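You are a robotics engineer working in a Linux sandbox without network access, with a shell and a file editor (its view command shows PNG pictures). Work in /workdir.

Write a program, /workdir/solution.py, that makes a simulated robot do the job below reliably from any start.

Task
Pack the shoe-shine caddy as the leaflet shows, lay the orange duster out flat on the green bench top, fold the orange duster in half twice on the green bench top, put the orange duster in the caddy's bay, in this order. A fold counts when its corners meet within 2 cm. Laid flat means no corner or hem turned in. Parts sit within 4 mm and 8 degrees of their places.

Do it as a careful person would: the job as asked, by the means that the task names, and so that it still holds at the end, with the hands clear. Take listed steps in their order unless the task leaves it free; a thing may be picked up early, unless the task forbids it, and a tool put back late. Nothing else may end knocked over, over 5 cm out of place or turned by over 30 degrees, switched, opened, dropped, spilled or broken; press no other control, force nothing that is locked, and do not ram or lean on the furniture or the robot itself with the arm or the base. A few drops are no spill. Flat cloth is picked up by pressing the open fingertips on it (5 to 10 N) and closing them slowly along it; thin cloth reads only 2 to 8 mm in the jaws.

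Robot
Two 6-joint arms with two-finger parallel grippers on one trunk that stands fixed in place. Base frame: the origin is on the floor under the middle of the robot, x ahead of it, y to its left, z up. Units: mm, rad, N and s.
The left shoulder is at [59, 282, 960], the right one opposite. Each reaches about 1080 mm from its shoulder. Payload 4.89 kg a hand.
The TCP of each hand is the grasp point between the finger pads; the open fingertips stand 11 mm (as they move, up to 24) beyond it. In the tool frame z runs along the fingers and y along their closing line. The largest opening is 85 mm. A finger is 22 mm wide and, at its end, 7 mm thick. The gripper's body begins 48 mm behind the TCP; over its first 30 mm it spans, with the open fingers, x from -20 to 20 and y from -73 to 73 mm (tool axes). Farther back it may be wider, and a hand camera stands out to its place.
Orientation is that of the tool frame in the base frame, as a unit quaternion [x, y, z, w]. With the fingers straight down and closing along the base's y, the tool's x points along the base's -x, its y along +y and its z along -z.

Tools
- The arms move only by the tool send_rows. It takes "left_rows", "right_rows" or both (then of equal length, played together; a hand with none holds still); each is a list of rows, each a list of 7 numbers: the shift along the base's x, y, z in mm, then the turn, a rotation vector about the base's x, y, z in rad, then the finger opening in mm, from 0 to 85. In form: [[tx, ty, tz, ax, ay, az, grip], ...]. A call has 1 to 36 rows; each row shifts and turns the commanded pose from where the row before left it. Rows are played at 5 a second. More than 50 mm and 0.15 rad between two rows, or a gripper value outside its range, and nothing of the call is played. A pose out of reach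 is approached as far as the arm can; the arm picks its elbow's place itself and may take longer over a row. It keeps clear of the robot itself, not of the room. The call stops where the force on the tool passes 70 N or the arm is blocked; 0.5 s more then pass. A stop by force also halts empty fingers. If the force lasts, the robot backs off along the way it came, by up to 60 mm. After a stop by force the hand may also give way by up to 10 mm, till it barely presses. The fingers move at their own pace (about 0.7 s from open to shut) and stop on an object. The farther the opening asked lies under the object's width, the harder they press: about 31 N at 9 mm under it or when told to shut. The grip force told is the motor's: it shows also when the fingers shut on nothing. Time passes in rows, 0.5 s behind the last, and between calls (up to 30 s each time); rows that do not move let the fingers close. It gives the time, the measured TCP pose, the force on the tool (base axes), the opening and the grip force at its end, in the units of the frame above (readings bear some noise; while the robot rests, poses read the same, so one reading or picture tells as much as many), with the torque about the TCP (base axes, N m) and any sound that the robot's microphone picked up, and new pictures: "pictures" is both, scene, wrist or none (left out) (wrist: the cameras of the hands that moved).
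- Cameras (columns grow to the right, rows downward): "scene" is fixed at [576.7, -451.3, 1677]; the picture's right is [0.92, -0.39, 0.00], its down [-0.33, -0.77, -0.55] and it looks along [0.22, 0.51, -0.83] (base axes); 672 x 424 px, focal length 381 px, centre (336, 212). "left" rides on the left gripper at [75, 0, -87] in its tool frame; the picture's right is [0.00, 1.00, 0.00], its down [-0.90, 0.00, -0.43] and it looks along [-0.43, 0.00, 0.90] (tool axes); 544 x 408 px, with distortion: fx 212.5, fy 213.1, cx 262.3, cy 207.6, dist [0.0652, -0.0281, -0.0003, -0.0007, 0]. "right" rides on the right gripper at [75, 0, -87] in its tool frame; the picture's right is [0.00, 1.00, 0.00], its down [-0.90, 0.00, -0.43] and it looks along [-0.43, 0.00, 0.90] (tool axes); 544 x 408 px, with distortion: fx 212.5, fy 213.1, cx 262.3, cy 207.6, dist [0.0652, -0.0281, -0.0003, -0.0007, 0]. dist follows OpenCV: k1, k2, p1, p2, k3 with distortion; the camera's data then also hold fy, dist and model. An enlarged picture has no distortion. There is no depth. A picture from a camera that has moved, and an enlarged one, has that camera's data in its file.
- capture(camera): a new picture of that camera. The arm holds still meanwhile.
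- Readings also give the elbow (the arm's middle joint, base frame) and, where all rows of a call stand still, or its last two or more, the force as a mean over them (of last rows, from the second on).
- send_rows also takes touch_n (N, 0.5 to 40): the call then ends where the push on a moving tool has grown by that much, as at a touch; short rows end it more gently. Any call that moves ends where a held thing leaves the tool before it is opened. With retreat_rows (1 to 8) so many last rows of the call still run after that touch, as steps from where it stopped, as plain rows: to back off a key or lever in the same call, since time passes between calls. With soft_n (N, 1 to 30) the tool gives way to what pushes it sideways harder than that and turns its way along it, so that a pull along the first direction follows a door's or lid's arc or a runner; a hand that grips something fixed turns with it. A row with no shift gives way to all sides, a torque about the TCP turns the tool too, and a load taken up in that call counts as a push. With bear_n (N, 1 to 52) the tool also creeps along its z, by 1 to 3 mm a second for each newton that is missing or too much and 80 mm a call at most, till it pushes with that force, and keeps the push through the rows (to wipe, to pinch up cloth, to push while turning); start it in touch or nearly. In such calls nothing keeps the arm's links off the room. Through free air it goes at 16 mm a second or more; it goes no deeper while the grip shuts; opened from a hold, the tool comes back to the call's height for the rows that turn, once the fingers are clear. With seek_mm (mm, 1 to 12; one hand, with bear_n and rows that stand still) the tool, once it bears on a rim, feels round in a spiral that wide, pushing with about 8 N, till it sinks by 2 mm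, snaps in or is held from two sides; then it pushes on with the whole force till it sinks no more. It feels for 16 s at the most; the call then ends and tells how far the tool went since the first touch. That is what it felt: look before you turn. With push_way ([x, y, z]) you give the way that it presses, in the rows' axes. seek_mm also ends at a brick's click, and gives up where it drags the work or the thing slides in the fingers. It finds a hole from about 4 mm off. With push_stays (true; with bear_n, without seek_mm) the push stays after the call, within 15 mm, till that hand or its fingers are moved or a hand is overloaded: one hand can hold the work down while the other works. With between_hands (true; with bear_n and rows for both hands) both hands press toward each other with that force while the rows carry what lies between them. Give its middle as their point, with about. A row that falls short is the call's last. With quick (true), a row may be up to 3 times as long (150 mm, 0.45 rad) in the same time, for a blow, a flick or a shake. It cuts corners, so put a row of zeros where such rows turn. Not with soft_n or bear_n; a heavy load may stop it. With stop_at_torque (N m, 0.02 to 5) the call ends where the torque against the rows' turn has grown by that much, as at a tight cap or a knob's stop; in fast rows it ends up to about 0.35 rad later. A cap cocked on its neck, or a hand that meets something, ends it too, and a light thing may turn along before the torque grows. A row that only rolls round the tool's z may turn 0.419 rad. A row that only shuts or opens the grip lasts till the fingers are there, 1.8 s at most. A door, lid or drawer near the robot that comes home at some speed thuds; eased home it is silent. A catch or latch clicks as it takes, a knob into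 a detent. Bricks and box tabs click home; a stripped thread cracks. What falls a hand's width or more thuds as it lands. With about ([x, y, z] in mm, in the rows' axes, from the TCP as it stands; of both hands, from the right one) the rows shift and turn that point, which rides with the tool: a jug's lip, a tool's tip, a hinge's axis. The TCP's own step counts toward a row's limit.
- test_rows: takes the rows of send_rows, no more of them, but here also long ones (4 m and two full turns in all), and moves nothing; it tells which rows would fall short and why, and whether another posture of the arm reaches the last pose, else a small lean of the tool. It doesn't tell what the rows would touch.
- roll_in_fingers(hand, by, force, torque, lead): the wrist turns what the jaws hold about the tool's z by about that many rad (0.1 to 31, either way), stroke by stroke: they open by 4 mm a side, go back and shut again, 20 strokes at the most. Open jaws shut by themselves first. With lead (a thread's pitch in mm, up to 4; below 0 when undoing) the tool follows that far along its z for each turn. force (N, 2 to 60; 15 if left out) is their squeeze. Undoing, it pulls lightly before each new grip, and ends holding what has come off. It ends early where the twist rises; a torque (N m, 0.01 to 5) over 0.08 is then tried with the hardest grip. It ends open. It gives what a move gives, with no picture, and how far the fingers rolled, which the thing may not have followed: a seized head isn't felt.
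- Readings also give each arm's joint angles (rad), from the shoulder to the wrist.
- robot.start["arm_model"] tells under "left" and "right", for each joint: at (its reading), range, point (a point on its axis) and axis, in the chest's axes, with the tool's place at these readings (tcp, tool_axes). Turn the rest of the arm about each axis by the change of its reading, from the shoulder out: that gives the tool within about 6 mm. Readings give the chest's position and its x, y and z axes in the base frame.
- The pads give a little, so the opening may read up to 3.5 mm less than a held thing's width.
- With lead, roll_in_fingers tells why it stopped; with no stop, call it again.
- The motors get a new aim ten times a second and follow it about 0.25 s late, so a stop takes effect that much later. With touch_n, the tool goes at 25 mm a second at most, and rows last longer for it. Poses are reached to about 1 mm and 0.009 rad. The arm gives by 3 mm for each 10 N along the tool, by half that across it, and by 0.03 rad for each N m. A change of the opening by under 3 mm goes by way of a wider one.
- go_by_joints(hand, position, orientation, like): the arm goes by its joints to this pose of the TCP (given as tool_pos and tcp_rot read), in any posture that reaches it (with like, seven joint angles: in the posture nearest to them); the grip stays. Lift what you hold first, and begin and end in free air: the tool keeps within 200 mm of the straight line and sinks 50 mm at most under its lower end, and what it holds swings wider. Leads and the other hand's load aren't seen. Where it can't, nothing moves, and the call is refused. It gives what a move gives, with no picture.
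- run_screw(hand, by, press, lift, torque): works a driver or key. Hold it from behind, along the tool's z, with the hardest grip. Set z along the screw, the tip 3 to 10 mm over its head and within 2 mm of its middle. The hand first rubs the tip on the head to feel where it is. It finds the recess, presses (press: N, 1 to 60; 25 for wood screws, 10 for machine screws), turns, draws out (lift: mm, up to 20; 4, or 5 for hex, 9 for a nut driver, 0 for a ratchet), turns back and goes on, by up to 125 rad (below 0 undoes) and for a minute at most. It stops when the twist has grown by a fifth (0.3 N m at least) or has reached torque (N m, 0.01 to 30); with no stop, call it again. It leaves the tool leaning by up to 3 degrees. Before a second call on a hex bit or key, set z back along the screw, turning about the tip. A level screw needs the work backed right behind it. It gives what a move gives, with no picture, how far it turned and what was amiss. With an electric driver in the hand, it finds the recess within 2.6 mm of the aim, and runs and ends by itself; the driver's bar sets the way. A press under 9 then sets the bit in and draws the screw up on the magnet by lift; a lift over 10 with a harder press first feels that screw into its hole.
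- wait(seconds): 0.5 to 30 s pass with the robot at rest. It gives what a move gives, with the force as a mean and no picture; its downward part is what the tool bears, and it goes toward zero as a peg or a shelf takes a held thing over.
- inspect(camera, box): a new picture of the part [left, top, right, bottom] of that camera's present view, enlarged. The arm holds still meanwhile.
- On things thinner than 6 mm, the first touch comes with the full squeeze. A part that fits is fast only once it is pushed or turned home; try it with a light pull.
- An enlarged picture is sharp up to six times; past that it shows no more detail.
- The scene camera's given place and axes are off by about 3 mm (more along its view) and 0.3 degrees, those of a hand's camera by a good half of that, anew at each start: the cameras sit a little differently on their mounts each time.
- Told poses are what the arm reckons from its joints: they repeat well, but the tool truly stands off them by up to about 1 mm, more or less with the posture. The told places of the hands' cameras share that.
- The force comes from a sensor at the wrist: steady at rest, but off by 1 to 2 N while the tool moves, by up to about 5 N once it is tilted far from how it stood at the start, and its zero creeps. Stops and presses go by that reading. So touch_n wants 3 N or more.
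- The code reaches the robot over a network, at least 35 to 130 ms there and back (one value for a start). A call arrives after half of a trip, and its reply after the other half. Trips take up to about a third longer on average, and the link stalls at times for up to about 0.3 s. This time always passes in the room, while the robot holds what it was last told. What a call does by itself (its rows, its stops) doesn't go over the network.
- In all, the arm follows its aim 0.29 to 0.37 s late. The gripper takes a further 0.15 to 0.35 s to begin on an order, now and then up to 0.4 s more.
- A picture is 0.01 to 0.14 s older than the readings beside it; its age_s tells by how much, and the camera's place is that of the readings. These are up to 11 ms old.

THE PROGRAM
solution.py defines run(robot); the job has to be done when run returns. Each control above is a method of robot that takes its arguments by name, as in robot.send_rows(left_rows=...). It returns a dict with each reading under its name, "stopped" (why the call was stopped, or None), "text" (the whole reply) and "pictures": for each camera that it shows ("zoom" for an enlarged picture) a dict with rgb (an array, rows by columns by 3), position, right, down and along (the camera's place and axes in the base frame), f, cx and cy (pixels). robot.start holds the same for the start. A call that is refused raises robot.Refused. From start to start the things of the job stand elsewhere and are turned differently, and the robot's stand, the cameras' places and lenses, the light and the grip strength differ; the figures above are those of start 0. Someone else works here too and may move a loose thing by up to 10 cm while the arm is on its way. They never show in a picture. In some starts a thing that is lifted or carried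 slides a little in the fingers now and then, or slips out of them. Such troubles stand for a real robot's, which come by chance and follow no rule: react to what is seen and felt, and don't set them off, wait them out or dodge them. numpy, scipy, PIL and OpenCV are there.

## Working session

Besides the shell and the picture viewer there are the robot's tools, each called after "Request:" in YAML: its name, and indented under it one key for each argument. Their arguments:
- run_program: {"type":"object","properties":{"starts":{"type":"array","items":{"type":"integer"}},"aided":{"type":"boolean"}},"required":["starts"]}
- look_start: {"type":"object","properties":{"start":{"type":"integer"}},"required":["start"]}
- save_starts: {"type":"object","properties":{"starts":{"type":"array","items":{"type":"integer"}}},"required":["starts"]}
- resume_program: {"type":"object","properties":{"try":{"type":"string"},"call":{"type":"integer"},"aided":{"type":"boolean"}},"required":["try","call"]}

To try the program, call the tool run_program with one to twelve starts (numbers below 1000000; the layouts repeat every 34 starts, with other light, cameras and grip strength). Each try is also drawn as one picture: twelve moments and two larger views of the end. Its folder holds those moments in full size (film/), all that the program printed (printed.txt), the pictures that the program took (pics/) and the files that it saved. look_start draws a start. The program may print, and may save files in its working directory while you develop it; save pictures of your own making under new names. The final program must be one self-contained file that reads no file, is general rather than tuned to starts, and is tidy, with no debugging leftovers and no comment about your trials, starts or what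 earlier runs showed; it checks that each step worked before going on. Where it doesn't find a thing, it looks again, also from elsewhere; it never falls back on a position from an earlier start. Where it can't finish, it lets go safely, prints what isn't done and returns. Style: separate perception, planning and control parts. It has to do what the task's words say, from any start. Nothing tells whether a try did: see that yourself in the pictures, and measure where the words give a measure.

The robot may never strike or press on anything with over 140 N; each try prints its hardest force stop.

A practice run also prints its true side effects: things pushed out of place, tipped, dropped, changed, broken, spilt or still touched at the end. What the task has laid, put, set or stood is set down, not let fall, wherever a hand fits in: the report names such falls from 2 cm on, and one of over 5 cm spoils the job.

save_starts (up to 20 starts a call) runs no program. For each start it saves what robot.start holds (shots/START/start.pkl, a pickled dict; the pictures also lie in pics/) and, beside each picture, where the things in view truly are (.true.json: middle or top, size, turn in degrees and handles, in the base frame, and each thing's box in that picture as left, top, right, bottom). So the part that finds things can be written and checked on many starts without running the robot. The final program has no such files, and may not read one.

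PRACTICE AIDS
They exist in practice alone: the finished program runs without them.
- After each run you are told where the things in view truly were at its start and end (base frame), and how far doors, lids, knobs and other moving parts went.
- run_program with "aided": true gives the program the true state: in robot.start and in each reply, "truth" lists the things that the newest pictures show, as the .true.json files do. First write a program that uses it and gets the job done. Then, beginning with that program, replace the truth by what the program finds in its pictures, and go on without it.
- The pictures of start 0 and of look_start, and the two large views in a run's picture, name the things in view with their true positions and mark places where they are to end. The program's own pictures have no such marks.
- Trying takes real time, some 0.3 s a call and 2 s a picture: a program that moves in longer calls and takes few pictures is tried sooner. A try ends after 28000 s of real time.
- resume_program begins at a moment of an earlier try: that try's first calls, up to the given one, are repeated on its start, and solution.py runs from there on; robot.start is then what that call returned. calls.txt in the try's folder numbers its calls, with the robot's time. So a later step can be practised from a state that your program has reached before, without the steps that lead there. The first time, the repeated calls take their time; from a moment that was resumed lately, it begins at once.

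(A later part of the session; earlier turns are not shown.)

Request:
run_program:
  starts: [374,375,377,380,381,383,384,385,386,387,390,391]
  aided: true

```text
start 374: the program ran to its end; ended at 302 s after 142 calls; force stops 0; side effects: none; picture: runs/113_start374/film.png
truly, at the start (base frame, mm): black wax tin middle [823.0, -332.0, 753.0], turned -115.0 degrees; brown wax tin middle [1027.0, -99.0, 753.0], turned -137.0 degrees; cream wax tin middle [790.0, -181.0, 753.0], turned 71.0 degrees; black dauber middle [660.0, -64.0, 768.0], turned -72.0 degrees; brown dauber middle [950.0, -296.0, 768.0], turned 159.0 degrees; cream dauber middle [759.0, -250.0, 768.0], turned 91.0 degrees; blue cream pot middle [651.0, -170.0, 763.0], turned 173.0 degrees; red cream pot middle [992.0, -215.0, 763.0], turned -117.0 degrees; black buffing brush middle [867.0, -148.0, 758.0], turned -107.0 degrees; brown buffing brush middle [742.0, -83.0, 758.0], turned 31.0 degrees; orange duster middle [845.0, 373.0, 761.0], its own corners [[934.0, 401.0, 745.0], [909.0, 325.0, 742.0], [880.0, 336.0, 767.0], [758.0, 459.0, 742.0]], 26% lying open; green bench top top [980.0, 200.0, 740.0], turned -90.0 degrees; caddy's bay top [752.0, 90.0, 752.0], turned -90.0 degrees
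truly, at the end (base frame, mm): black wax tin middle [823.0, -332.0, 753.0], turned -115.0 degrees; brown wax tin middle [1027.0, -99.0, 753.0], turned -137.0 degrees; cream wax tin middle [790.0, -181.0, 753.0], turned 71.0 degrees; black dauber middle [660.0, -64.0, 768.0], turned -72.0 degrees; brown dauber middle [950.0, -296.0, 768.0], turned 159.0 degrees; cream dauber middle [759.0, -250.0, 768.0], turned 91.0 degrees; blue cream pot middle [651.0, -170.0, 763.0], turned 173.0 degrees; red cream pot middle [992.0, -215.0, 763.0], turned -117.0 degrees; black buffing brush middle [1001.0, 146.0, 770.0], turned 90.0 degrees; brown buffing brush middle [1003.0, 35.0, 770.0], turned -90.0 degrees; orange duster middle [845.0, 373.0, 761.0], its own corners [[934.0, 401.0, 745.0], [909.0, 325.0, 742.0], [880.0, 336.0, 767.0], [758.0, 459.0, 742.0]], 26% lying open; green bench top top [980.0, 200.0, 740.0], turned -90.0 degrees; caddy's bay top [752.0, 90.0, 752.0], turned -90.0 degrees; shoe-shine caddy middle [845.0, 90.0, 758.0], turned -90.0 degrees

start 375: the program ran to its end; ended at 809 s after 346 calls; force stops 0; side effects: none; picture: runs/113_start375/film.png
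truly, at the start (base frame, mm): black wax tin middle [677.0, -275.0, 753.0], turned 169.0 degrees; brown wax tin middle [339.0, -584.0, 753.0], turned 58.0 degrees; cream wax tin middle [659.0, -384.0, 753.0], turned 124.0 degrees; black dauber middle [540.0, -263.0, 768.0], turned -1.0 degrees; brown dauber middle [447.0, -262.0, 768.0], turned -107.0 degrees; cream dauber middle [614.0, -275.0, 768.0], turned 22.0 degrees; blue cream pot middle [555.0, -454.0, 763.0], turned -143.0 degrees; red cream pot middle [333.0, -419.0, 763.0], turned -132.0 degrees; black buffing brush middle [359.0, -297.0, 758.0], turned 46.0 degrees; brown buffing brush middle [423.0, -402.0, 758.0], turned 7.0 degrees; orange duster middle [448.0, 146.0, 758.0], its own corners [[555.0, 169.0, 784.0], [494.0, 78.0, 742.0], [459.0, 98.0, 761.0], [400.0, 259.0, 747.0]], 30% lying open; green bench top top [630.0, 0.0, 740.0], turned -90.0 degrees; caddy's bay top [402.0, -110.0, 752.0], turned -90.0 degrees; shoe-shine caddy middle [495.0, -110.0, 758.0], turned -90.0 degrees; leaflet middle [841.0, -80.0, 873.0], turned -87.0 degrees
truly, at the end (base frame, mm): black wax tin middle [677.0, -275.0, 753.0], turned 169.0 degrees; brown wax tin middle [339.0, -584.0, 753.0], turned 58.0 degrees; cream wax tin middle [659.0, -384.0, 753.0], turned 124.0 degrees; black dauber middle [540.0, -263.0, 768.0], turned -1.0 degrees; brown dauber middle [447.0, -262.0, 768.0], turned -107.0 degrees; cream dauber middle [614.0, -275.0, 768.0], turned 22.0 degrees; blue cream pot middle [555.0, -454.0, 763.0], turned -143.0 degrees; red cream pot middle [333.0, -419.0, 763.0], turned -132.0 degrees; black buffing brush middle [652.0, -54.0, 770.0], turned 90.0 degrees; brown buffing brush middle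 [653.0, -164.0, 770.0], turned 90.0 degrees; orange duster middle [525.0, 264.0, 742.0], its own corners [[700.0, 346.0, 741.0], [602.0, 90.0, 741.0], [352.0, 180.0, 755.0], [461.0, 417.0, 757.0]], 99% lying open; green bench top top [630.0, 0.0, 740.0], turned -90.0 degrees; caddy's bay top [402.0, -110.0, 752.0], turned -90.0 degrees

start 377: the program ran to its end; ended at 870 s after 359 calls; force stops 0; side effects: none; picture: runs/113_start377/film.png
truly, at the start (base frame, mm): black wax tin middle [530.0, -331.0, 753.0], turned -113.0 degrees; brown wax tin middle [489.0, -243.0, 753.0], turned -152.0 degrees; cream wax tin middle [780.0, -351.0, 753.0], turned -39.0 degrees; black dauber middle [509.0, -400.0, 768.0], turned -33.0 degrees; brown dauber middle [599.0, -345.0, 768.0], turned 76.0 degrees; cream dauber middle [649.0, -281.0, 768.0], turned -24.0 degrees; blue cream pot middle [873.0, -359.0, 763.0], turned 9.0 degrees; red cream pot middle [530.0, -493.0, 763.0], turned 97.0 degrees; black buffing brush middle [811.0, -261.0, 758.0], turned 173.0 degrees; brown buffing brush middle [662.0, -497.0, 758.0], turned 102.0 degrees; orange duster middle [575.0, 272.0, 760.0], its own corners [[664.0, 312.0, 752.0], [645.0, 230.0, 742.0], [611.0, 240.0, 766.0], [478.0, 357.0, 741.0]], 28% lying open; green bench top top [780.0, 50.0, 740.0], turned -90.0 degrees; caddy's bay top [552.0, -60.0, 752.0], turned -90.0 degrees; shoe-shine caddy middle [645.0, -60.0, 758.0], turned -90.0 degrees
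truly, at the end (base frame, mm): black wax tin middle [530.0, -331.0, 753.0], turned -113.0 degrees; brown wax tin middle [489.0, -243.0, 753.0], turned -152.0 degrees; cream wax tin middle [780.0, -351.0, 753.0], turned -39.0 degrees; black dauber middle [509.0, -400.0, 768.0], turned -33.0 degrees; brown dauber middle [599.0, -345.0, 768.0], turned 76.0 degrees; cream dauber middle [649.0, -281.0, 768.0], turned -24.0 degrees; blue cream pot middle [873.0, -359.0, 763.0], turned 9.0 degrees; red cream pot middle [530.0, -493.0, 763.0], turned 97.0 degrees; black buffing brush middle [803.0, -5.0, 770.0], turned 90.0 degrees; brown buffing brush middle [803.0, -115.0, 770.0], turned 90.0 degrees; orange duster middle [625.0, 271.0, 742.0], its own corners [[753.0, 413.0, 747.0], [753.0, 145.0, 756.0], [555.0, 133.0, 744.0], [509.0, 402.0, 757.0]], 89% lying open; green bench top top [780.0, 50.0, 740.0], turned -90.0 degrees; caddy's bay top [552.0, -60.0, 752.0], turned -90.0 degrees

start 380: the program ran to its end; ended at 836 s after 360 calls; force stops 1, the hardest at 70 N; side effects: none; picture: runs/113_start380/film.png
truly, at the start (base frame, mm): black wax tin middle [541.0, -407.0, 753.0], turned 0.0 degrees; brown wax tin middle [321.0, -197.0, 753.0], turned -96.0 degrees; cream wax tin middle [453.0, -200.0, 753.0], turned 91.0 degrees; black dauber middle [378.0, -348.0, 768.0], turned -117.0 degrees; brown dauber middle [462.0, -143.0, 768.0], turned 77.0 degrees; cream dauber middle [436.0, -319.0, 768.0], turned -95.0 degrees; blue cream pot middle [248.0, -230.0, 763.0], turned 117.0 degrees; red cream pot middle [378.0, -288.0, 763.0], turned 116.0 degrees; black buffing brush middle [673.0, -194.0, 758.0], turned -9.0 degrees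; brown buffing brush middle [601.0, -296.0, 758.0], turned 10.0 degrees; orange duster middle [396.0, 398.0, 759.0], its own corners [[453.0, 488.0, 749.0], [436.0, 341.0, 742.0], [419.0, 346.0, 741.0], [330.0, 493.0, 741.0]], 26% lying open; green bench top top [580.0, 150.0, 740.0], turned -90.0 degrees; caddy's bay top [352.0, 40.0, 752.0], turned -90.0 degrees; leaflet middle [798.0, 157.0, 873.0], turned -91.0 degrees; shoe-shine caddy middle [445.0, 40.0, 758.0], turned -90.0 degrees
truly, at the end (base frame, mm): black wax tin middle [541.0, -407.0, 753.0], turned 0.0 degrees; brown wax tin middle [321.0, -197.0, 753.0], turned -96.0 degrees; cream wax tin middle [453.0, -200.0, 753.0], turned 91.0 degrees; black dauber middle [378.0, -348.0, 768.0], turned -117.0 degrees; brown dauber middle [462.0, -143.0, 768.0], turned 77.0 degrees; cream dauber middle [436.0, -319.0, 768.0], turned -95.0 degrees; blue cream pot middle [248.0, -230.0, 763.0], turned 117.0 degrees; red cream pot middle [378.0, -288.0, 763.0], turned 116.0 degrees; black buffing brush middle [603.0, 95.0, 770.0], turned -90.0 degrees; brown buffing brush middle [602.0, -14.0, 770.0], turned 90.0 degrees; orange duster middle [470.0, 345.0, 745.0], its own corners [[394.0, 498.0, 746.0], [376.0, 240.0, 743.0], [407.0, 220.0, 741.0], [558.0, 369.0, 741.0]], 50% lying open; green bench top top [580.0, 150.0, 740.0], turned -90.0 degrees; caddy's bay top [352.0, 40.0, 752.0], turned -90.0 degrees; leaflet middle [798.0, 157.0, 873.0], turned -91.0 degrees

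start 381: the program ran to its end; ended at 938 s after 405 calls; force stops 0; side effects: none; picture: runs/113_start381/film.png
truly, at the start (base frame, mm): black wax tin middle [837.0, -463.0, 753.0], turned -159.0 degrees; brown wax tin middle [562.0, -347.0, 753.0], turned -112.0 degrees; cream wax tin middle [734.0, -257.0, 753.0], turned 116.0 degrees; black dauber middle [832.0, -368.0, 768.0], turned 126.0 degrees; brown dauber middle [545.0, -481.0, 768.0], turned -160.0 degrees; cream dauber middle [617.0, -239.0, 768.0], turned 125.0 degrees; blue cream pot middle [700.0, -455.0, 763.0], turned 93.0 degrees; red cream pot middle [539.0, -425.0, 763.0], turned 82.0 degrees; black buffing brush middle [821.0, -282.0, 758.0], turned -71.0 degrees; brown buffing brush middle [895.0, -339.0, 758.0], turned -90.0 degrees; orange duster middle [666.0, 180.0, 759.0], its own corners [[754.0, 208.0, 745.0], [728.0, 146.0, 742.0], [691.0, 134.0, 754.0], [583.0, 270.0, 750.0]], 30% lying open; green bench top top [830.0, 50.0, 740.0], turned -90.0 degrees; caddy's bay top [602.0, -60.0, 752.0], turned -90.0 degrees; shoe-shine caddy middle [695.0, -60.0, 758.0], turned -90.0 degrees
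truly, at the end (base frame, mm): black wax tin middle [837.0, -463.0, 753.0], turned -159.0 degrees; brown wax tin middle [562.0, -347.0, 753.0], turned -112.0 degrees; cream wax tin middle [734.0, -257.0, 753.0], turned 116.0 degrees; black dauber middle [832.0, -368.0, 768.0], turned 126.0 degrees; brown dauber middle [545.0, -481.0, 768.0], turned -160.0 degrees; cream dauber middle [617.0, -239.0, 768.0], turned 125.0 degrees; blue cream pot middle [700.0, -455.0, 763.0], turned 93.0 degrees; red cream pot middle [539.0, -425.0, 763.0], turned 82.0 degrees; black buffing brush middle [852.0, -4.0, 770.0], turned -90.0 degrees; brown buffing brush middle [852.0, -114.0, 770.0], turned -90.0 degrees; orange duster middle [722.0, 312.0, 742.0], its own corners [[908.0, 372.0, 746.0], [775.0, 150.0, 757.0], [536.0, 254.0, 748.0], [668.0, 491.0, 755.0]], 100% lying open; green bench top top [830.0, 50.0, 740.0], turned -90.0 degrees; caddy's bay top [602.0, -60.0, 752.0], turned -90.0 degrees

start 383: the program ran to its end; ended at 777 s after 327 calls; force stops 0; side effects: none; picture: runs/113_start383/film.png
truly, at the start (base frame, mm): black wax tin middle [546.0, -185.0, 753.0], turned -19.0 degrees; brown wax tin middle [401.0, -226.0, 753.0], turned -3.0 degrees; cream wax tin middle [392.0, -348.0, 753.0], turned -175.0 degrees; black dauber middle [556.0, -292.0, 768.0], turned -146.0 degrees; brown dauber middle [363.0, -470.0, 768.0], turned 45.0 degrees; cream dauber middle [355.0, -418.0, 768.0], turned 136.0 degrees; blue cream pot middle [501.0, -452.0, 763.0], turned -22.0 degrees; red cream pot middle [304.0, -349.0, 763.0], turned -15.0 degrees; black buffing brush middle [659.0, -194.0, 758.0], turned 90.0 degrees; brown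 buffing brush middle [658.0, -368.0, 758.0], turned 150.0 degrees; orange duster middle [512.0, 253.0, 758.0], its own corners [[578.0, 351.0, 768.0], [575.0, 195.0, 741.0], [539.0, 190.0, 741.0], [408.0, 297.0, 755.0]], 29% lying open; green bench top top [630.0, 100.0, 740.0], turned -90.0 degrees; caddy's bay top [402.0, -10.0, 752.0], turned -90.0 degrees; leaflet middle [839.0, -85.0, 873.0], turned -80.0 degrees
truly, at the end (base frame, mm): black wax tin middle [546.0, -185.0, 753.0], turned -19.0 degrees; brown wax tin middle [401.0, -226.0, 753.0], turned -3.0 degrees; cream wax tin middle [392.0, -348.0, 753.0], turned -175.0 degrees; black dauber middle [556.0, -292.0, 768.0], turned -146.0 degrees; brown dauber middle [363.0, -470.0, 768.0], turned 45.0 degrees; cream dauber middle [355.0, -418.0, 768.0], turned 136.0 degrees; blue cream pot middle [501.0, -452.0, 763.0], turned -22.0 degrees; red cream pot middle [304.0, -349.0, 763.0], turned -15.0 degrees; black buffing brush middle [652.0, 46.0, 770.0], turned 90.0 degrees; brown buffing brush middle [651.0, -64.0, 770.0], turned 90.0 degrees; orange duster middle [472.0, 386.0, 745.0], its own corners [[381.0, 275.0, 748.0], [377.0, 288.0, 761.0], [428.0, 532.0, 748.0], [456.0, 530.0, 742.0]], 50% lying open; green bench top top [630.0, 100.0, 740.0], turned -90.0 degrees; caddy's bay top [402.0, -10.0, 752.0], turned -90.0 degrees

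start 384: the program ran to its end; ended at 494 s after 235 calls; force stops 0; side effects: none; picture: runs/113_start384/film.png
truly, at the start (base frame, mm): black wax tin middle [805.0, -442.0, 753.0], turned 154.0 degrees; brown wax tin middle [693.0, -393.0, 753.0], turned 144.0 degrees; cream wax tin middle [698.0, -171.0, 753.0], turned 87.0 degrees; black dauber middle [673.0, -299.0, 768.0], turned 36.0 degrees; brown dauber middle [613.0, -183.0, 768.0], turned 88.0 degrees; cream dauber middle [884.0, -366.0, 768.0], turned 140.0 degrees; blue cream pot middle [558.0, -225.0, 763.0], turned -58.0 degrees; red cream pot middle [620.0, -315.0, 763.0], turned -85.0 degrees; black buffing brush middle [796.0, -203.0, 758.0], turned -148.0 degrees; brown buffing brush middle [771.0, -303.0, 758.0], turned -15.0 degrees; orange duster middle [632.0, 310.0, 759.0], its own corners [[712.0, 373.0, 754.0], [700.0, 288.0, 753.0], [634.0, 184.0, 744.0], [522.0, 362.0, 748.0]], 34% lying open; green bench top top [830.0, 100.0, 740.0], turned -90.0 degrees; caddy's bay top [602.0, -10.0, 752.0], turned -90.0 degrees; shoe-shine caddy middle [695.0, -10.0, 758.0], turned -90.0 degrees
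truly, at the end (base frame, mm): black wax tin middle [805.0, -442.0, 753.0], turned 154.0 degrees; brown wax tin middle [693.0, -393.0, 753.0], turned 144.0 degrees; cream wax tin middle [698.0, -171.0, 753.0], turned 87.0 degrees; black dauber middle [673.0, -299.0, 768.0], turned 36.0 degrees; brown dauber middle [613.0, -183.0, 768.0], turned 88.0 degrees; cream dauber middle [884.0, -366.0, 768.0], turned 140.0 degrees; blue cream pot middle [558.0, -225.0, 763.0], turned -58.0 degrees; red cream pot middle [620.0, -315.0, 763.0], turned -85.0 degrees; black buffing brush middle [852.0, 44.0, 770.0], turned -91.0 degrees; brown buffing brush middle [852.0, -64.0, 770.0], turned -90.0 degrees; orange duster middle [597.0, 0.0, 759.0], its own corners [[542.0, 73.0, 753.0], [535.0, 61.0, 758.0], [539.0, 70.0, 760.0], [540.0, 70.0, 756.0]], 26% lying open; green bench top top [830.0, 100.0, 740.0], turned -90.0 degrees; caddy's bay top [602.0, -10.0, 752.0], turned -90.0 degrees; shoe-shine caddy middle [695.0, -10.0, 758.0], turned -90.0 degrees

start 385: the program ran to its end; ended at 669 s after 295 calls; force stops 0; side effects: none; picture: runs/113_start385/film.png
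truly, at the start (base frame, mm): black wax tin middle [813.0, -287.0, 753.0], turned 88.0 degrees; brown wax tin middle [756.0, -409.0, 753.0], turned 71.0 degrees; cream wax tin middle [889.0, -453.0, 753.0], turned 163.0 degrees; black dauber middle [678.0, -552.0, 768.0], turned 163.0 degrees; brown dauber middle [677.0, -342.0, 768.0], turned -52.0 degrees; cream dauber middle [713.0, -487.0, 768.0], turned 85.0 degrees; blue cream pot middle [837.0, -375.0, 763.0], turned -173.0 degrees; red cream pot middle [761.0, -508.0, 763.0], turned 84.0 degrees; black buffing brush middle [949.0, -285.0, 758.0], turned 31.0 degrees; brown buffing brush middle [1066.0, -384.0, 758.0], turned 42.0 degrees; orange duster middle [775.0, 155.0, 757.0], its own corners [[875.0, 199.0, 761.0], [830.0, 110.0, 745.0], [753.0, 41.0, 746.0], [697.0, 244.0, 748.0]], 33% lying open; green bench top top [980.0, 0.0, 740.0], turned -90.0 degrees; caddy's bay top [752.0, -110.0, 752.0], turned -90.0 degrees
truly, at the end (base frame, mm): black wax tin middle [813.0, -287.0, 753.0], turned 88.0 degrees; brown wax tin middle [756.0, -409.0, 753.0], turned 71.0 degrees; cream wax tin middle [889.0, -453.0, 753.0], turned 163.0 degrees; black dauber middle [678.0, -552.0, 768.0], turned 163.0 degrees; brown dauber middle [677.0, -342.0, 768.0], turned -52.0 degrees; cream dauber middle [713.0, -487.0, 768.0], turned 85.0 degrees; blue cream pot middle [837.0, -375.0, 763.0], turned -173.0 degrees; red cream pot middle [761.0, -508.0, 763.0], turned 84.0 degrees; black buffing brush middle [1002.0, -56.0, 770.0], turned 90.0 degrees; brown buffing brush middle [1003.0, -165.0, 770.0], turned 90.0 degrees; orange duster middle [748.0, -94.0, 760.0], its own corners [[676.0, -41.0, 766.0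], [686.0, -41.0, 753.0], [677.0, -56.0, 769.0], [679.0, -43.0, 772.0]], 25% lying open; green bench top top [980.0, 0.0, 740.0], turned -90.0 degrees; caddy's bay top [752.0, -110.0, 752.0], turned -90.0 degrees; shoe-shine caddy middle [845.0, -110.0, 758.0], turned -90.0 degrees

start 386: the program ran to its end; ended at 798 s after 314 calls; force stops 0; side effects: none; picture: runs/113_start386/film.png
truly, at the start (base frame, mm): black wax tin middle [332.0, -399.0, 753.0], turned -104.0 degrees; brown wax tin middle [268.0, -126.0, 753.0], turned -80.0 degrees; cream wax tin middle [596.0, -142.0, 753.0], turned -119.0 degrees; black dauber middle [486.0, -151.0, 768.0], turned -153.0 degrees; brown dauber middle [347.0, -203.0, 768.0], turned 145.0 degrees; cream dauber middle [632.0, -306.0, 768.0], turned 1.0 degrees; blue cream pot middle [348.0, -285.0, 763.0], turned -167.0 degrees; red cream pot middle [381.0, -117.0, 763.0], turned 1.0 degrees; black buffing brush middle [473.0, -370.0, 758.0], turned -23.0 degrees; brown buffing brush middle [497.0, -267.0, 758.0], turned -23.0 degrees; orange duster middle [384.0, 338.0, 761.0], its own corners [[453.0, 398.0, 754.0], [471.0, 318.0, 742.0], [432.0, 307.0, 741.0], [272.0, 383.0, 747.0]], 26% lying open; green bench top top [580.0, 150.0, 740.0], turned -90.0 degrees; caddy's bay top [352.0, 40.0, 752.0], turned -90.0 degrees; leaflet middle [773.0, 134.0, 873.0], turned -88.0 degrees; shoe-shine caddy middle [445.0, 40.0, 758.0], turned -90.0 degrees
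truly, at the end (base frame, mm): black wax tin middle [332.0, -399.0, 753.0], turned -104.0 degrees; brown wax tin middle [268.0, -126.0, 753.0], turned -80.0 degrees; cream wax tin middle [596.0, -142.0, 753.0], turned -119.0 degrees; black dauber middle [486.0, -151.0, 768.0], turned -153.0 degrees; brown dauber middle [347.0, -203.0, 768.0], turned 145.0 degrees; cream dauber middle [632.0, -306.0, 768.0], turned 1.0 degrees; blue cream pot middle [348.0, -285.0, 763.0], turned -167.0 degrees; red cream pot middle [381.0, -117.0, 763.0], turned 1.0 degrees; black buffing brush middle [602.0, 95.0, 770.0], turned -90.0 degrees; brown buffing brush middle [603.0, -15.0, 770.0], turned -90.0 degrees; orange duster middle [499.0, 373.0, 744.0], its own corners [[394.0, 482.0, 761.0], [627.0, 482.0, 763.0], [619.0, 222.0, 748.0], [370.0, 270.0, 764.0]], 92% lying open; green bench top top [580.0, 150.0, 740.0], turned -90.0 degrees; caddy's bay top [352.0, 40.0, 752.0], turned -90.0 degrees; leaflet middle [773.0, 134.0, 873.0], turned -88.0 degrees

start 387: the program ran to its end; ended at 805 s after 349 calls; force stops 0; side effects: none; picture: runs/113_start387/film.png
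truly, at the start (base frame, mm): black wax tin middle [998.0, -140.0, 753.0], turned 164.0 degrees; brown wax tin middle [629.0, -208.0, 753.0], turned 65.0 degrees; cream wax tin middle [742.0, -139.0, 753.0], turned -25.0 degrees; black dauber middle [685.0, -322.0, 768.0], turned 161.0 degrees; brown dauber middle [775.0, -295.0, 768.0], turned -158.0 degrees; cream dauber middle [640.0, -319.0, 768.0], turned -84.0 degrees; blue cream pot middle [735.0, -218.0, 763.0], turned -39.0 degrees; red cream pot middle [829.0, -398.0, 763.0], turned -79.0 degrees; black buffing brush middle [816.0, -186.0, 758.0], turned -84.0 degrees; brown buffing brush middle [636.0, -122.0, 758.0], turned 4.0 degrees; orange duster middle [786.0, 364.0, 753.0], its own corners [[884.0, 463.0, 741.0], [845.0, 318.0, 741.0], [694.0, 244.0, 741.0], [721.0, 478.0, 748.0]], 46% lying open; green bench top top [930.0, 150.0, 740.0], turned -90.0 degrees; caddy's bay top [702.0, 40.0, 752.0], turned -90.0 degrees; shoe-shine caddy middle [795.0, 40.0, 758.0], turned -90.0 degrees
truly, at the end (base frame, mm): black wax tin middle [998.0, -140.0, 753.0], turned 164.0 degrees; brown wax tin middle [629.0, -208.0, 753.0], turned 65.0 degrees; cream wax tin middle [742.0, -139.0, 753.0], turned -25.0 degrees; black dauber middle [685.0, -322.0, 768.0], turned 161.0 degrees; brown dauber middle [775.0, -295.0, 768.0], turned -158.0 degrees; cream dauber middle [640.0, -319.0, 768.0], turned -84.0 degrees; blue cream pot middle [735.0, -218.0, 763.0], turned -39.0 degrees; red cream pot middle [829.0, -398.0, 763.0], turned -79.0 degrees; black buffing brush middle [953.0, 95.0, 770.0], turned -90.0 degrees; brown buffing brush middle [951.0, -15.0, 770.0], turned 90.0 degrees; orange duster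 middle [783.0, 431.0, 746.0], its own corners [[695.0, 542.0, 745.0], [627.0, 371.0, 741.0], [868.0, 266.0, 741.0], [880.0, 441.0, 747.0]], 74% lying open; green bench top top [930.0, 150.0, 740.0], turned -90.0 degrees; caddy's bay top [702.0, 40.0, 752.0], turned -90.0 degrees

start 390: the program ran to its end; ended at 798 s after 317 calls; force stops 0; side effects: none; picture: runs/113_start390/film.png
truly, at the start (base frame, mm): black wax tin middle [558.0, -310.0, 753.0], turned -147.0 degrees; brown wax tin middle [468.0, -278.0, 753.0], turned -145.0 degrees; cream wax tin middle [649.0, -283.0, 753.0], turned -93.0 degrees; black dauber middle [627.0, -374.0, 768.0], turned 23.0 degrees; brown dauber middle [612.0, -218.0, 768.0], turned 55.0 degrees; cream dauber middle [477.0, -494.0, 768.0], turned -131.0 degrees; blue cream pot middle [669.0, -432.0, 763.0], turned -80.0 degrees; red cream pot middle [486.0, -404.0, 763.0], turned -3.0 degrees; black buffing brush middle [795.0, -263.0, 758.0], turned 119.0 degrees; brown buffing brush middle [784.0, -387.0, 758.0], turned 134.0 degrees; orange duster middle [644.0, 205.0, 761.0], its own corners [[726.0, 199.0, 760.0], [686.0, 145.0, 742.0], [649.0, 154.0, 748.0], [606.0, 304.0, 741.0]], 26% lying open; green bench top top [780.0, 50.0, 740.0], turned -90.0 degrees; caddy's bay top [552.0, -60.0, 752.0], turned -90.0 degrees; shoe-shine caddy middle [645.0, -60.0, 758.0], turned -90.0 degrees
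truly, at the end (base frame, mm): black wax tin middle [558.0, -310.0, 753.0], turned -147.0 degrees; brown wax tin middle [468.0, -278.0, 753.0], turned -145.0 degrees; cream wax tin middle [649.0, -283.0, 753.0], turned -93.0 degrees; black dauber middle [627.0, -374.0, 768.0], turned 23.0 degrees; brown dauber middle [612.0, -218.0, 768.0], turned 55.0 degrees; cream dauber middle [477.0, -494.0, 768.0], turned -131.0 degrees; blue cream pot middle [669.0, -432.0, 763.0], turned -80.0 degrees; red cream pot middle [486.0, -404.0, 763.0], turned -3.0 degrees; black buffing brush middle [802.0, -5.0, 770.0], turned 90.0 degrees; brown buffing brush middle [803.0, -115.0, 770.0], turned 91.0 degrees; orange duster middle [626.0, 307.0, 742.0], its own corners [[464.0, 210.0, 756.0], [700.0, 189.0, 741.0], [792.0, 409.0, 741.0], [541.0, 459.0, 760.0]], 96% lying open; green bench top top [780.0, 50.0, 740.0], turned -90.0 degrees; caddy's bay top [552.0, -60.0, 752.0], turned -90.0 degrees

start 391: the program ran to its end; ended at 761 s after 323 calls; force stops 0; side effects: none; picture: runs/113_start391/film.png
truly, at the start (base frame, mm): black wax tin middle [788.0, -189.0, 753.0], turned -91.0 degrees; brown wax tin middle [493.0, -172.0, 753.0], turned -100.0 degrees; cream wax tin middle [705.0, -432.0, 753.0], turned -45.0 degrees; black dauber middle [604.0, -352.0, 768.0], turned 59.0 degrees; brown dauber middle [745.0, -245.0, 768.0], turned -77.0 degrees; cream dauber middle [588.0, -114.0, 768.0], turned 63.0 degrees; blue cream pot middle [563.0, -262.0, 763.0], turned -155.0 degrees; red cream pot middle [525.0, -343.0, 763.0], turned 104.0 degrees; black buffing brush middle [691.0, -193.0, 758.0], turned 89.0 degrees; brown buffing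 brush middle [814.0, -319.0, 758.0], turned 42.0 degrees; orange duster middle [651.0, 389.0, 758.0], its own corners [[687.0, 499.0, 741.0], [722.0, 341.0, 742.0], [685.0, 342.0, 741.0], [564.0, 459.0, 741.0]], 27% lying open; green bench top top [780.0, 150.0, 740.0], turned -90.0 degrees; caddy's bay top [552.0, 40.0, 752.0], turned -90.0 degrees; shoe-shine caddy middle [645.0, 40.0, 758.0], turned -90.0 degrees; leaflet middle [988.0, -14.0, 873.0], turned -80.0 degrees
truly, at the end (base frame, mm): black wax tin middle [788.0, -189.0, 753.0], turned -91.0 degrees; brown wax tin middle [493.0, -172.0, 753.0], turned -100.0 degrees; cream wax tin middle [705.0, -432.0, 753.0], turned -45.0 degrees; black dauber middle [604.0, -352.0, 768.0], turned 59.0 degrees; brown dauber middle [745.0, -245.0, 768.0], turned -77.0 degrees; cream dauber middle [588.0, -114.0, 768.0], turned 63.0 degrees; blue cream pot middle [563.0, -262.0, 763.0], turned -155.0 degrees; red cream pot middle [525.0, -343.0, 763.0], turned 104.0 degrees; black buffing brush middle [802.0, 96.0, 770.0], turned 90.0 degrees; brown buffing brush middle [802.0, -14.0, 770.0], turned 90.0 degrees; orange duster middle [573.0, 442.0, 749.0], its own corners [[636.0, 469.0, 746.0], [682.0, 509.0, 749.0], [619.0, 301.0, 746.0], [428.0, 382.0, 744.0]], 50% lying open; green bench top top [780.0, 150.0, 740.0], turned -90.0 degrees; caddy's bay top [552.0, 40.0, 752.0], turned -90.0 degrees
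```

```bash
cd /workdir; tail -8 runs/113_start374/dev.txt | cut -c1-200; cat tmp/cs.sh; for d in runs/113_*; do echo "== $d"; grep "down .*brush\|seek\|left .*brush\|; looking again" $d/dev.txt | grep -v duster | sed 's/buffing brush//' | cut -c1-110; done
```

```text
[134 289 r364] caddy brown buffing brush found 1.00 moved [-0.6 -0.7] err [ 0.3 -1.2] yaw 0.20
[135 289 r365] held brown buffing brush found 1.00 tip -0.28 foot shift [-0.7  0.6 -0.1] tilt 0.1 true (array([-0.7,  0.4,  0.3]), 15)
[137 293 r370] down brown buffing brush [ 0.6  0.7 -0.3] [2.6, 1.9, 1.4] [-0.06, 0.39, -0.21] 
[140 297 r374] left brown buffing brush packed True found 0.95 [0.7 0.4] true in caddy [1. 0.] foot 752.0 tilt 0
PACKED
[142 302 r380] seen  0.26/0.26 3:0.6 0:0.1 -:0.1 1:0.1 
GAVE UP Trouble('there is no room to lay the duster out')
real 380.40258598327637
#!/bin/bash
# compact cloth summary of a run
for d in /workdir/runs/$1_start${2:-*}; do echo; echo "=== ${d##*start} $(head -1 $d/dev.txt | cut -c1-18)"; sed -n '2,$p' $d/dev.txt | sed -n "${FROM:-1,\$}p" | grep -v "call \|caddy  \|laid  " | sed -E 's/^\[([0-9]+) [0-9]+ r[0-9]+\] seen /\1/; s/^\[[^]]*\] pinched //; s/ g[0-9]+//g; s/duster: //; s/; looking again//; s/    step /s/; s/it is not in the jaws/LOST/; s/, /,/g; s/ true / /; s/[0-9.]+\///; s/ \[[0-9,]+\] box/ box/; s/ top [0-9.]+//; s/( [-0-9]:[01]\.[0-9])+//; s/  +/ /g' | awk '{printf "%s|", $0} /FLAT|DONE|FOLD.*(True|False)$/ {printf "\n"}'; done
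== runs/113_start374
black : it slipped out of the fingers; looking again
[110 234 r304] down black  [0.2 0.3 6. ] [2.4, 2.0, 2.4] [-0.06, 0.34, -0.17] 
[117 242 r315] down black  [-0.2  0.1 -0.3] [2.5, 1.9, 1.3] [-0.06, 0.35, -0.18] 
[120 244 r318] left black  packed True found 0.80 [-1.3  1.9] true in caddy [-1.  1.] foot 752.0 tilt 0
[137 293 r370] down brown  [ 0.6  0.7 -0.3] [2.6, 1.9, 1.4] [-0.06, 0.39, -0.21] 
[140 297 r374] left brown  packed True found 0.95 [0.7 0.4] true in caddy [1. 0.] foot 752.0 tilt 0
== runs/113_start375
[44 84 r126] down black  [0.3 0.4 1.4] [0.3, 0.4, 0.8] [-0.05, -0.04, -0.03] 
[47 87 r130] left black  packed True found 0.69 [ 0.2 -0.4] true in caddy [0. 1.] foot 752.0 tilt 0
[63 117 r171] down brown  [0.5 0.3 0.1] [0.3, 0.3, 1.1] [-0.07, 0.02, 0.0] 
[66 120 r175] left brown  packed True found 0.78 [ 0.2 -0.7] true in caddy [1. 1.] foot 752.0 tilt 0
== runs/113_start377
[45 83 r110] down black  [ 0.4 -0.2  0.2] [-1.3, -1.4, 4.4] [0.05, 0.08, 0.03] 
[48 86 r114] left black  packed True found 0.89 [0.9 3.7] true in caddy [1. 0.] foot 752.0 tilt 0
[60 113 r146] down brown  [ 0.3 -0.2  0.1] [-0.5, -0.4, 4.3] [-0.01, 0.1, -0.01] 
[63 116 r151] left brown  packed True found 0.73 [0.2 2.3] true in caddy [1. 0.] foot 752.0 tilt 0
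== runs/113_start380
[45 93 r143] down black  [ 0.4  0.2 -0.2] [-0.9, -0.1, 3.4] [-0.07, 0.04, 0.03] 
[48 97 r147] left black  packed True found 0.82 [0.2 3. ] true in caddy [1. 0.] foot 752.0 tilt 0
[61 125 r190] down brown  [-0.3  0.6 -0. ] [-0.4, -0.7, 3.4] [0.07, -0.09, 0.02] 
[64 128 r194] left brown  packed True found 0.84 [-0.9 -0. ] true in caddy [0. 1.] foot 752.0 tilt 0
== runs/113_start381
[44 87 r123] down black  [ 0.2  0.6 -1.2] [0.2, -0.2, 2.1] [0.02, 0.1, 0.04] 
[47 90 r127] left black  packed True found 0.69 [ 0.1 -0.5] true in caddy [0. 1.] foot 752.0 tilt 0
[60 117 r165] down brown  [-0.4  0.1 -0.6] [-0.2, 0.6, 1.3] [-0.24, 0.04, 0.01] 
[63 120 r169] left brown  packed True found 0.70 [-0.3  1.3] true in caddy [0. 1.] foot 752.0 tilt 0
== runs/113_start383
[45 85 r121] down black  [0.2 0.1 0.1] [-1.0, -0.9, 3.1] [0.03, 0.01, 0.01] 
[48 89 r125] left black  packed True found 0.85 [ 0.2 -0.9] true in caddy [0. 1.] foot 752.0 tilt 0
[62 115 r161] down brown  [-0.1  0.7  0.1] [0.3, -0.1, 0.4] [-0.03, 0.01, 0.01] 
[65 118 r164] left brown  packed True found 0.66 [-0.9  1.4] true in caddy [-1.  1.] foot 752.0 tilt 0
== runs/113_start384
[43 82 r113] down black  [1.3 0.  9.5] [0.2, -0.4, 1.0] [0.06, 0.05, 0.02] 
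[48 87 r123] down black  [-0.1  0.2 -1.6] [-0.3, -0.9, 1.4] [0.14, 0.04, 0.01] 
[51 90 r127] left black  packed True found 0.83 [ 0.1 -0.9] true in caddy [ 0. -1.] foot 752.0 tilt 0
[67 118 r164] down brown  [-0.3  0.3  0.2] [-0.7, -0.8, 3.6] [0.11, 0.1, 0.08] 
[70 122 r169] left brown  packed True found 0.74 [-0.2  2.9] true in caddy [0. 1.] foot 752.0 tilt 0
== runs/113_start385
[43 90 r129] down black  [ 0.1 -0.4  0.3] [0.0, -1.2, 0.2] [0.09, 0.01, -0.05] 
[46 93 r133] left black  packed True found 0.82 [-1. -1.] true in caddy [ 0. -1.] foot 752.0 tilt 0
[59 120 r173] down brown  [-0.3  0.6  4.3] [0.5, -1.0, 0.5] [0.06, 0.06, 0.01] 
[64 126 r181] down brown  [-0.1  0.2  3.3] [0.4, -1.0, 0.7] [0.03, 0.08, 0.0] 
[71 134 r193] down brown  [-0.1 -0.4 -0.4] [1.0, -0.2, 0.5] [-0.05, 0.1, 0.02] 
[74 137 r197] left brown  packed True found 0.66 [ 0.2 -1.1] true in caddy [1. 0.] foot 752.0 tilt 0
== runs/113_start386
[44 88 r123] down black  [-0.1  0.5  0.6] [-0.3, -0.2, 0.2] [-0.03, -0.06, 0.01] 
[47 90 r127] left black  packed True found 0.82 [-0.   2.6] true in caddy [0. 0.] foot 752.0 tilt 0
[61 120 r171] down brown  [ 0.6 -0.   0.2] [-1.6, 0.5, 2.5] [0.03, -0.03, -0.01] 
[64 123 r175] left brown  packed True found 0.65 [0.4 2.4] true in caddy [1. 0.] foot 752.0 tilt 0
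== runs/113_start387
[46 106 r155] down black  [ 0.4 -0.4  4.5] [2.1, 1.8, -0.4] [-0.23, 0.27, -0.22] 
[51 113 r165] down black  [-0.5 -0.5 -1. ] [2.7, 1.6, -1.7] [-0.21, 0.35, -0.24] 
[54 116 r169] left black  packed True found 0.80 [0.2 1.5] true in caddy [1. 0.] foot 752.0 tilt 0
[69 151 r217] down brown  [-0.1 -0.7  0.6] [-2.3, -0.7, 1.1] [0.06, -0.19, -0.26] 
[72 154 r222] left brown  packed True found 0.82 [-0.  -2.1] true in caddy [-1.  0.] foot 752.0 tilt 0
== runs/113_start390
[45 92 r136] down black  [-0.1 -0.2  0.5] [-0.5, 0.6, 3.5] [-0.16, 0.03, 0.01] 
[48 96 r140] left black  packed True found 0.75 [-0.4 -1.9] true in caddy [0. 0.] foot 752.0 tilt 0
[60 120 r177] down brown  [ 0.6 -0.4 -0.1] [-1.2, -0.7, 3.8] [0.04, 0.01, 0.04] 
[63 124 r183] left brown  packed True found 0.58 [0.7 2.4] true in caddy [1. 0.] foot 752.0 tilt 0
== runs/113_start391
[47 92 r143] down black  [ 0.1  0.1 -1.3] [-0.5, -1.4, 0.5] [0.2, -0.05, 0.0] 
[50 95 r146] left black  packed True found 0.74 [ 0.1 -0.4] true in caddy [0. 1.] foot 752.0 tilt 0
[65 123 r186] down brown  [ 0.3  0.3 -1.6] [-0.1, -0.6, 0.0] [0.1, 0.03, 0.0] 
[68 126 r190] left brown  packed True found 0.84 [-0.  -0.4] true in caddy [0. 1.] foot 752.0 tilt 0
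```

```bash
cd /workdir; for d in runs/113_*; do echo "== $d"; sed -n '/PACKED/,$p' $d/dev.txt | grep "FLAT\|FOLD\|PUSHED\|SCOOPED\|STOWED\|duster:\|DONE\|GAVE\|laid\|stopped in row.*force" | sed 's/; looking again//' | cut -c1-130; done
```

```text
== runs/113_start374
GAVE UP Trouble('there is no room to lay the duster out')
== runs/113_start375
duster: it is not in the jaws
FLAT
FOLD1 [0, 0, 11] [2, 1, 2] [-3, -1, 9] [7, 12] True
FOLD1 [0, 0, 0] [2, 1, 3] [1, -3, 13] [7, 10] False
duster: after the first fold it does not lie well enough for the second
GAVE UP KeyError('budget')
== runs/113_start377
FLAT
FOLD1 [9, 0, 19] [-3, 4, 10] [17, -6, 14] [10, 29] False
FOLD1 [11, 0, 0] [-4, 4, 10] [-37, 16, 0] [10, 26] False
duster: it is not in the jaws
FLAT
FOLD1 [20, 0, 0] [-11, -17, 1] [0, -30, 26] [26, 26] False
FOLD1 [0, 0, 0] [10, 18, 4] [0, -31, 26] [17, 28] False
duster: after the first fold it does not lie well enough for the second
duster: it is not in the jaws
GAVE UP KeyError('budget')
== runs/113_start380
FLAT
FOLD1 [17, 0, 10] [-8, 4, 8] [4, -2, 1] [21, 15] False
FOLD1 [0, 0, 11] [-2, 4, 5] [4, -2, 1] [9, 17] True
      call 178 send_rows stopped in row 1 (left hand): the force on the tool passed its limit at 70 
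[179 422 r858] laid  3.6
FOLD2 [38, 33, 15] SPREAD 59 xy 50 [[-24, -21, 0], [-30, -19, 2], [-48, -14, 30]] st 47 False
FOLD2 [0, 0, 0] SPREAD 38 xy 38 [[-8, -6, 0], [-34, -9, 1], [-37, -7, 3]] st 20 False
duster: its corners do not meet after the second fold
FLAT
FOLD1 [0, 50, 33] [-42, 1, 6] [-28, -16, 20] [46, 26] False
FOLD1 [0, 0, 0] [19, 5, 8] [-3, -1, 19] [10, 10] False
duster: after the first fold it does not lie well enough for the second
GAVE UP KeyError('budget')
== runs/113_start381
duster: it is not in the jaws
GAVE UP KeyError('budget')
== runs/113_start383
FLAT
FOLD1 [0, 0, 0] [0, 2, 4] [-3, 4, 8] [11, 5] True
[151 341 r691] laid  3.6
FOLD2 [0, 9, 0] SPREAD 21 xy 20 [[8, 6, 1], [-3, -2, 1], [-12, 2, 5]] st 15 False
duster: its corners do not meet after the second fold
FLAT
FOLD1 [26, 0, 0] [-8, -2, 11] [8, -10, 13] [26, 21] False
GAVE UP KeyError('budget')
== runs/113_start384
FLAT
FOLD1 [64, 66, 0] [-54, 2, 14] [-4, 17, 3] [7, 27] False
FOLD1 [0, 0, 0] [2, 1, 1] [-5, 17, 8] [6, 14] True
[179 373 r734] laid  6.0
FOLD2 [14, 36, 16] SPREAD 34 xy 29 [[0, -3, 1], [-19, 2, 18], [-29, 5, 18]] st 30 False
FOLD2 [0, 0, 0] SPREAD 9 xy 6 [[-1, -4, 1], [-3, -4, 7], [2, -1, 8]] st 10 True
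PUSHED SPREAD 9 xy 9 [[0, 3, 1], [-7, -3, 4], [2, -2, 6]] st 25 turn 0.58 by [-193, 50] off [3, 4] -0.09 over 34 true 23 z -17
SCOOPED SPREAD 10 xy 9 l w4.4 lean 1.35 psi -0.68 depth [28, 31, 32, 30]
STOWED SPREAD 15 xy 14 [[-3, -2, 3], [-12, -7, 5], [-3, -3, 7]] turn -0.1 low 34 wall -15 box [135, 139] mis 13 top 773.0 skew -4 
DONE
== runs/113_start385
duster: it is not in the jaws
FLAT
FOLD1 [31, 75, 47] [-5, 6, 16] [-102, -13, 7] [33, 47] False
FOLD1 [0, 0, 0] [1, 3, 7] [1, 0, 5] [7, 6] True
[269 597 r1108] laid  5.6
FOLD2 [0, 0, 0] SPREAD 23 xy 13 [[-2, -1, 1], [-1, 2, 10], [-13, 0, 19]] st 9 True
PUSHED SPREAD 38 xy 23 [[6, -16, 14], [9, -19, 24], [0, -23, 30]] st 13 turn 0.67 by [-101, 0] off [-5, -4] 0.00 over 48 true 40 z
SCOOPED SPREAD 25 xy 24 l w4.8 lean 1.35 psi -0.58 depth [37, 15, 28, 37]
STOWED SPREAD 24 xy 17 [[0, -10, 13], [-15, -9, 16], [-2, -7, 19]] turn -0.5 low 34 wall -6 box [140, 129] mis 16 top 780.0 skew 9
DONE
== runs/113_start386
duster: it is not in the jaws
duster: it is not in the jaws
GAVE UP KeyError('budget')
== runs/113_start387
duster: it is not in the jaws
FLAT
FOLD1 [0, 0, 0] [-1, -3, 7] [-8, -3, 10] [4, 3] True
[143 333 r593] laid  4.8
FOLD2 [0, 0, 0] SPREAD 25 xy 17 [[2, 0, 2], [9, 11, 2], [-6, 5, 20]] st 16 False
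duster: its corners do not meet after the second fold
duster: it is not in the jaws
GAVE UP KeyError('budget')
== runs/113_start390
FLAT
FOLD1 [0, 0, 17] [-2, 5, 8] [-11, -1, 4] [3, 11] True
FOLD1 [0, 0, 17] [-1, 5, 8] [-11, -1, 4] [6, 19] False
FOLD1 [0, 0, 16] [-1, 5, 8] [-11, -2, 4] [4, 11] True
[179 440 r867] laid  3.2
FOLD2 [0, 19, 0] SPREAD 42 xy 42 [[-27, -27, 1], [-30, -28, 4], [-7, -7, 17]] st 42 False
FOLD2 [0, 0, 0] SPREAD 39 xy 39 [[-33, -10, 1], [-36, -13, 2], [-1, 0, 7]] st 23 False
duster: its corners do not meet after the second fold
GAVE UP KeyError('budget')
== runs/113_start391
duster: it is not in the jaws
FLAT
FOLD1 [46, 0, 0] [-41, 24, 16] [-1, -1, 1] [39, 9] False
FOLD1 [16, 0, 0] [-12, 7, 22] [0, -1, 2] [15, 9] True
FOLD1 [17, 0, 0] [-10, 6, 22] [-1, -2, 2] [14, 9] True
[258 617 r1312] laid  4.8
FOLD2 [18, 30, 0] SPREAD 30 xy 28 [[-27, -2, 10], [-6, 4, 14], [-13, 0, 21]] st 22 False
FOLD2 [13, 0, 0] SPREAD 27 xy 25 [[-6, 2, 10], [-24, -5, 10], [-7, -2, 11]] st 21 False
duster: its corners do not meet after the second fold
GAVE UP KeyError('budget')
```

```bash
cd /workdir; for s in 381 386 375 387; do echo; echo "== $s"; sed -n '/PACKED/,$p' runs/113_start$s/dev.txt | grep -v "call \|caddy  " | sed -E 's/^\[([0-9]+) [0-9]+ r[0-9]+\] seen /\1/; s/^\[[^]]*\] pinched //; s/ g[0-9]+//g; s/duster: //; s/; looking again//; s/it is not in the jaws/LOST/; s/, /,/g; s/ true / /; s/( [-0-9]:[01]\.[0-9])+//; s/  +/ /g' | awk '{printf "%s|", $0}'; done; grep -B3 -A3 "force on the tool" runs/113_start380/dev.txt | cut -c1-150
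```

```text
== 381
PACKED|66 0.30/0.3 | l:3 r:0 w2.4 w4.4|93 0.68/0.68 | l:3 r:2 w2.4 w2.0|LOST|112 0.36/0.34 | l:- r:3 w2.4 w2.4|138 0.64/0.64 | l:- r:0 w2.4 w2.0|162 0.85/0.83 in 48 [-47,-85,-10,-56] z [12,1,9,24] | l:2 r:3 w2.4 w2.0|185 1.02/0.98 in 10 [-15,-6,-8,3] z [0,0,1,2] | l:3 r:0 w2.4 w2.4|211 1.00/0.97 in 19 [-24,-18,4,-2] z [0,0,0,0] | wipe -180deg [13,9]|227 1.02/0.99 in 18 [-30,-17,3,1] z [0,0,0,0] | wipe -44deg [18]|236 1.02/0.99 in 23 [-31,-29,3,5] z [0,0,0,0] | l:2 r:- w2.4 w2.4|260 1.02/0.98 in 22 [-23,-27,-7,3] z [8,22,13,10] | wipe -138deg [22]|269 1.04/1.0 in 12 [-7,-11,-6,3] z [8,26,13,10] | wipe -139deg [12]|278 1.03/0.99 in 11 [-8,-12,-6,3] z [8,25,13,10] | l:3 r:0 w2.0 w2.0|311 1.03/1.0 in 17 [-13,-13,2,5] z [0,0,0,0] | wipe -45deg [17]|320 1.03/1.0 in 18 [-13,-14,3,5] z [0,0,0,0] | wipe -45deg [18]|329 1.03/1.0 in 16 [-10,-12,3,5] z [0,0,0,0] | l:0 r:1 w2.4 w2.4|353 1.02/1.0 in 16 [-16,-13,5,5] z [0,0,0,0] | wipe -139deg [16]|362 1.02/1.0 in 15 [-16,-11,5,5] z [0,0,0,0] | wipe -139deg [15]|371 1.02/1.0 in 15 [-16,-11,5,5] z [0,0,0,0] | l:3 r:2 w2.4 w2.0|405 1.03/1.0 in 11 [-11,-9,1,-2] z [5,16,7,14] |GAVE UP KeyError('budget')|real 1753.6030032634735|
== 386
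PACKED|67 0.25/0.26 | l:- w6.3|[75 150 r241] weighed [-0.6 -0.4 -0.7]|81 0.23/0.22 | l:1 w3.1|[88 181 r333] weighed [-0.6 0.2 -0.3]|94 0.35/0.34 | l:3 r:- w1.7 w2.3|116 0.40/0.4 | l:- r:0 w2.7 w12.4|141 0.73/0.73 | l:- r:1 w2.3 w2.3|157 0.78/0.76 in 61 [-10,-108,-32,-61] z [0,19,0,0] | l:3 r:0 w1.3 w2.3|LOST|174 0.33/0.32 | l:0 r:- w2.3 w2.3|197 0.54/0.54 | l:0 r:3 w2.3 w0.0|LOST|214 0.54/0.55 | l:0 r:3 w2.3 w2.3|238 0.79/0.77 in 56 [-53,-78,-2,-69] z [15,1,0,8] | l:- w2.3|[245 611 r1272] weighed [-0.6 0.3 -0.4]|251 0.26/0.27 | l:- r:- w3.6 w2.7|275 0.62/0.6 | l:- r:2 w2.7 w2.3|298 0.50/0.48 | l:- r:3 w12.0 w2.7|314 0.95/0.92 in 25 [-37,-9,-16,-57] z [20,22,7,23] |GAVE UP KeyError('budget')|real 1750.3993458747864|
== 375
PACKED|69 0.30/0.3 | l:3 r:- w2.4 w5.9|88 0.31/0.32 | l:- r:- w0.0 w4.4|LOST|105 0.31/0.32 | l:- r:1 w2.4 w2.4|130 0.49/0.5 | l:0 r:1 w2.4 w2.4|155 1.00/0.98 in 5 [0,-6,-5,5] z [4,8,11,3] | l:3 r:2 w2.4 w2.4|179 1.02/1.0 in 5 [4,2,1,-2] z [0,0,7,14] |FLAT| l:0 r:1 w2.4 w2.4|198 0.51/0.52 [271,132,274,128,302,301] box [278,137] top 758.0 |FOLD1 [0,0,11] [2,1,2] [-3,-1,9] [7,12] True| l:- w2.9|215 0.50/0.51 [274,116,276,130,301,302] box [280,136] top 758.0 |FOLD1 [0,0,0] [2,1,3] [1,-3,13] [7,10] False| l:0 r:1 w2.4 w4.8|after the first fold it does not lie well enough for the second|240 0.49/0.49 [269,123,255,118,289,287] box [281,148] top 771.0 | l:- r:- w2.9 w2.4|262 0.50/0.5 [272,152,255,116,296,293] box [278,155] top 775.0 | l:- r:2 w2.0 w2.4|288 0.50/0.5 | l:0 r:1 w4.0 w2.4|321 0.97/0.94 in 18 [-4,-42,1,-19] z [21,9,0,0] | l:3 r:2 w2.4 w2.4|346 1.01/0.99 in 17 [4,-4,-9,-20] z [0,0,14,16] |GAVE UP KeyError('budget')|real 1726.227216720581|
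== 387
PACKED|75 0.46/0.46 | l:3 r:2 w2.4 w0.0|LOST|93 0.46/0.47 | l:3 r:2 w2.9 w2.4|116 1.02/1.0 in 4 [3,3,2,2] z [0,3,0,0] |FLAT| l:0 r:1 w2.9 w2.4|136 0.51/0.52 [272,135,277,133,306,304] box [281,138] top 751.0 |FOLD1 [0,0,0] [-1,-3,7] [-8,-3,10] [4,3] True| l:- w6.1|[143 333 r593] laid 4.8|147 0.27/0.27 [133,136,133,138,191,191] box [144,142] top 762.0 |FOLD2 [0,0,0] SPREAD 25 xy 17 [[2,0,2],[9,11,2],[-6,5,20]] st 16 False| l:2 w1.6|[154 354 r646] weighed [-0.8 -0.4 0.1]|its corners do not meet after the second fold|161 0.27/0.27 | l:0 r:- w2.4 w6.1|187 0.46/0.47 | l:- w3.5|[195 443 r840] weighed [-0.5 0.1 -0.3]|201 0.28/0.28 | l:0 r:- w12.8 w6.7|226 0.44/0.45 | l:0 r:3 w3.5 w3.5|252 0.34/0.34 | l:0 r:- w4.0 w4.0|285 0.37/0.37 | l:0 r:1 w3.5 w3.5|307 0.48/0.48 | l:0 r:3 w3.5 w0.0|LOST|324 0.47/0.46 | l:0 r:3 w2.4 w2.4|349 0.77/0.74 |GAVE UP KeyError('budget')|real 1734.3721807003021|      call 170 send_rows stopped in row 3 (left hand): the held thing left the tool; the commanded p
[172 403 r815] seen  0.52/0.51 [132, 274, 132, 276, 303, 307] box [139, 280] top 754.0 
FOLD1 [0, 0, 11] [-2, 4, 5] [4, -2, 1] [9, 17] True
      call 178 send_rows stopped in row 1 (left hand): the force on the tool passed its limit at 70 
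[178 418 r840] pinched  l:- w4.0 g20
[179 422 r858] laid  3.6
[183 429 r873] seen  0.27/0.27 [134, 133, 140, 122, 189, 185] box [143, 161] top 780.0 
```

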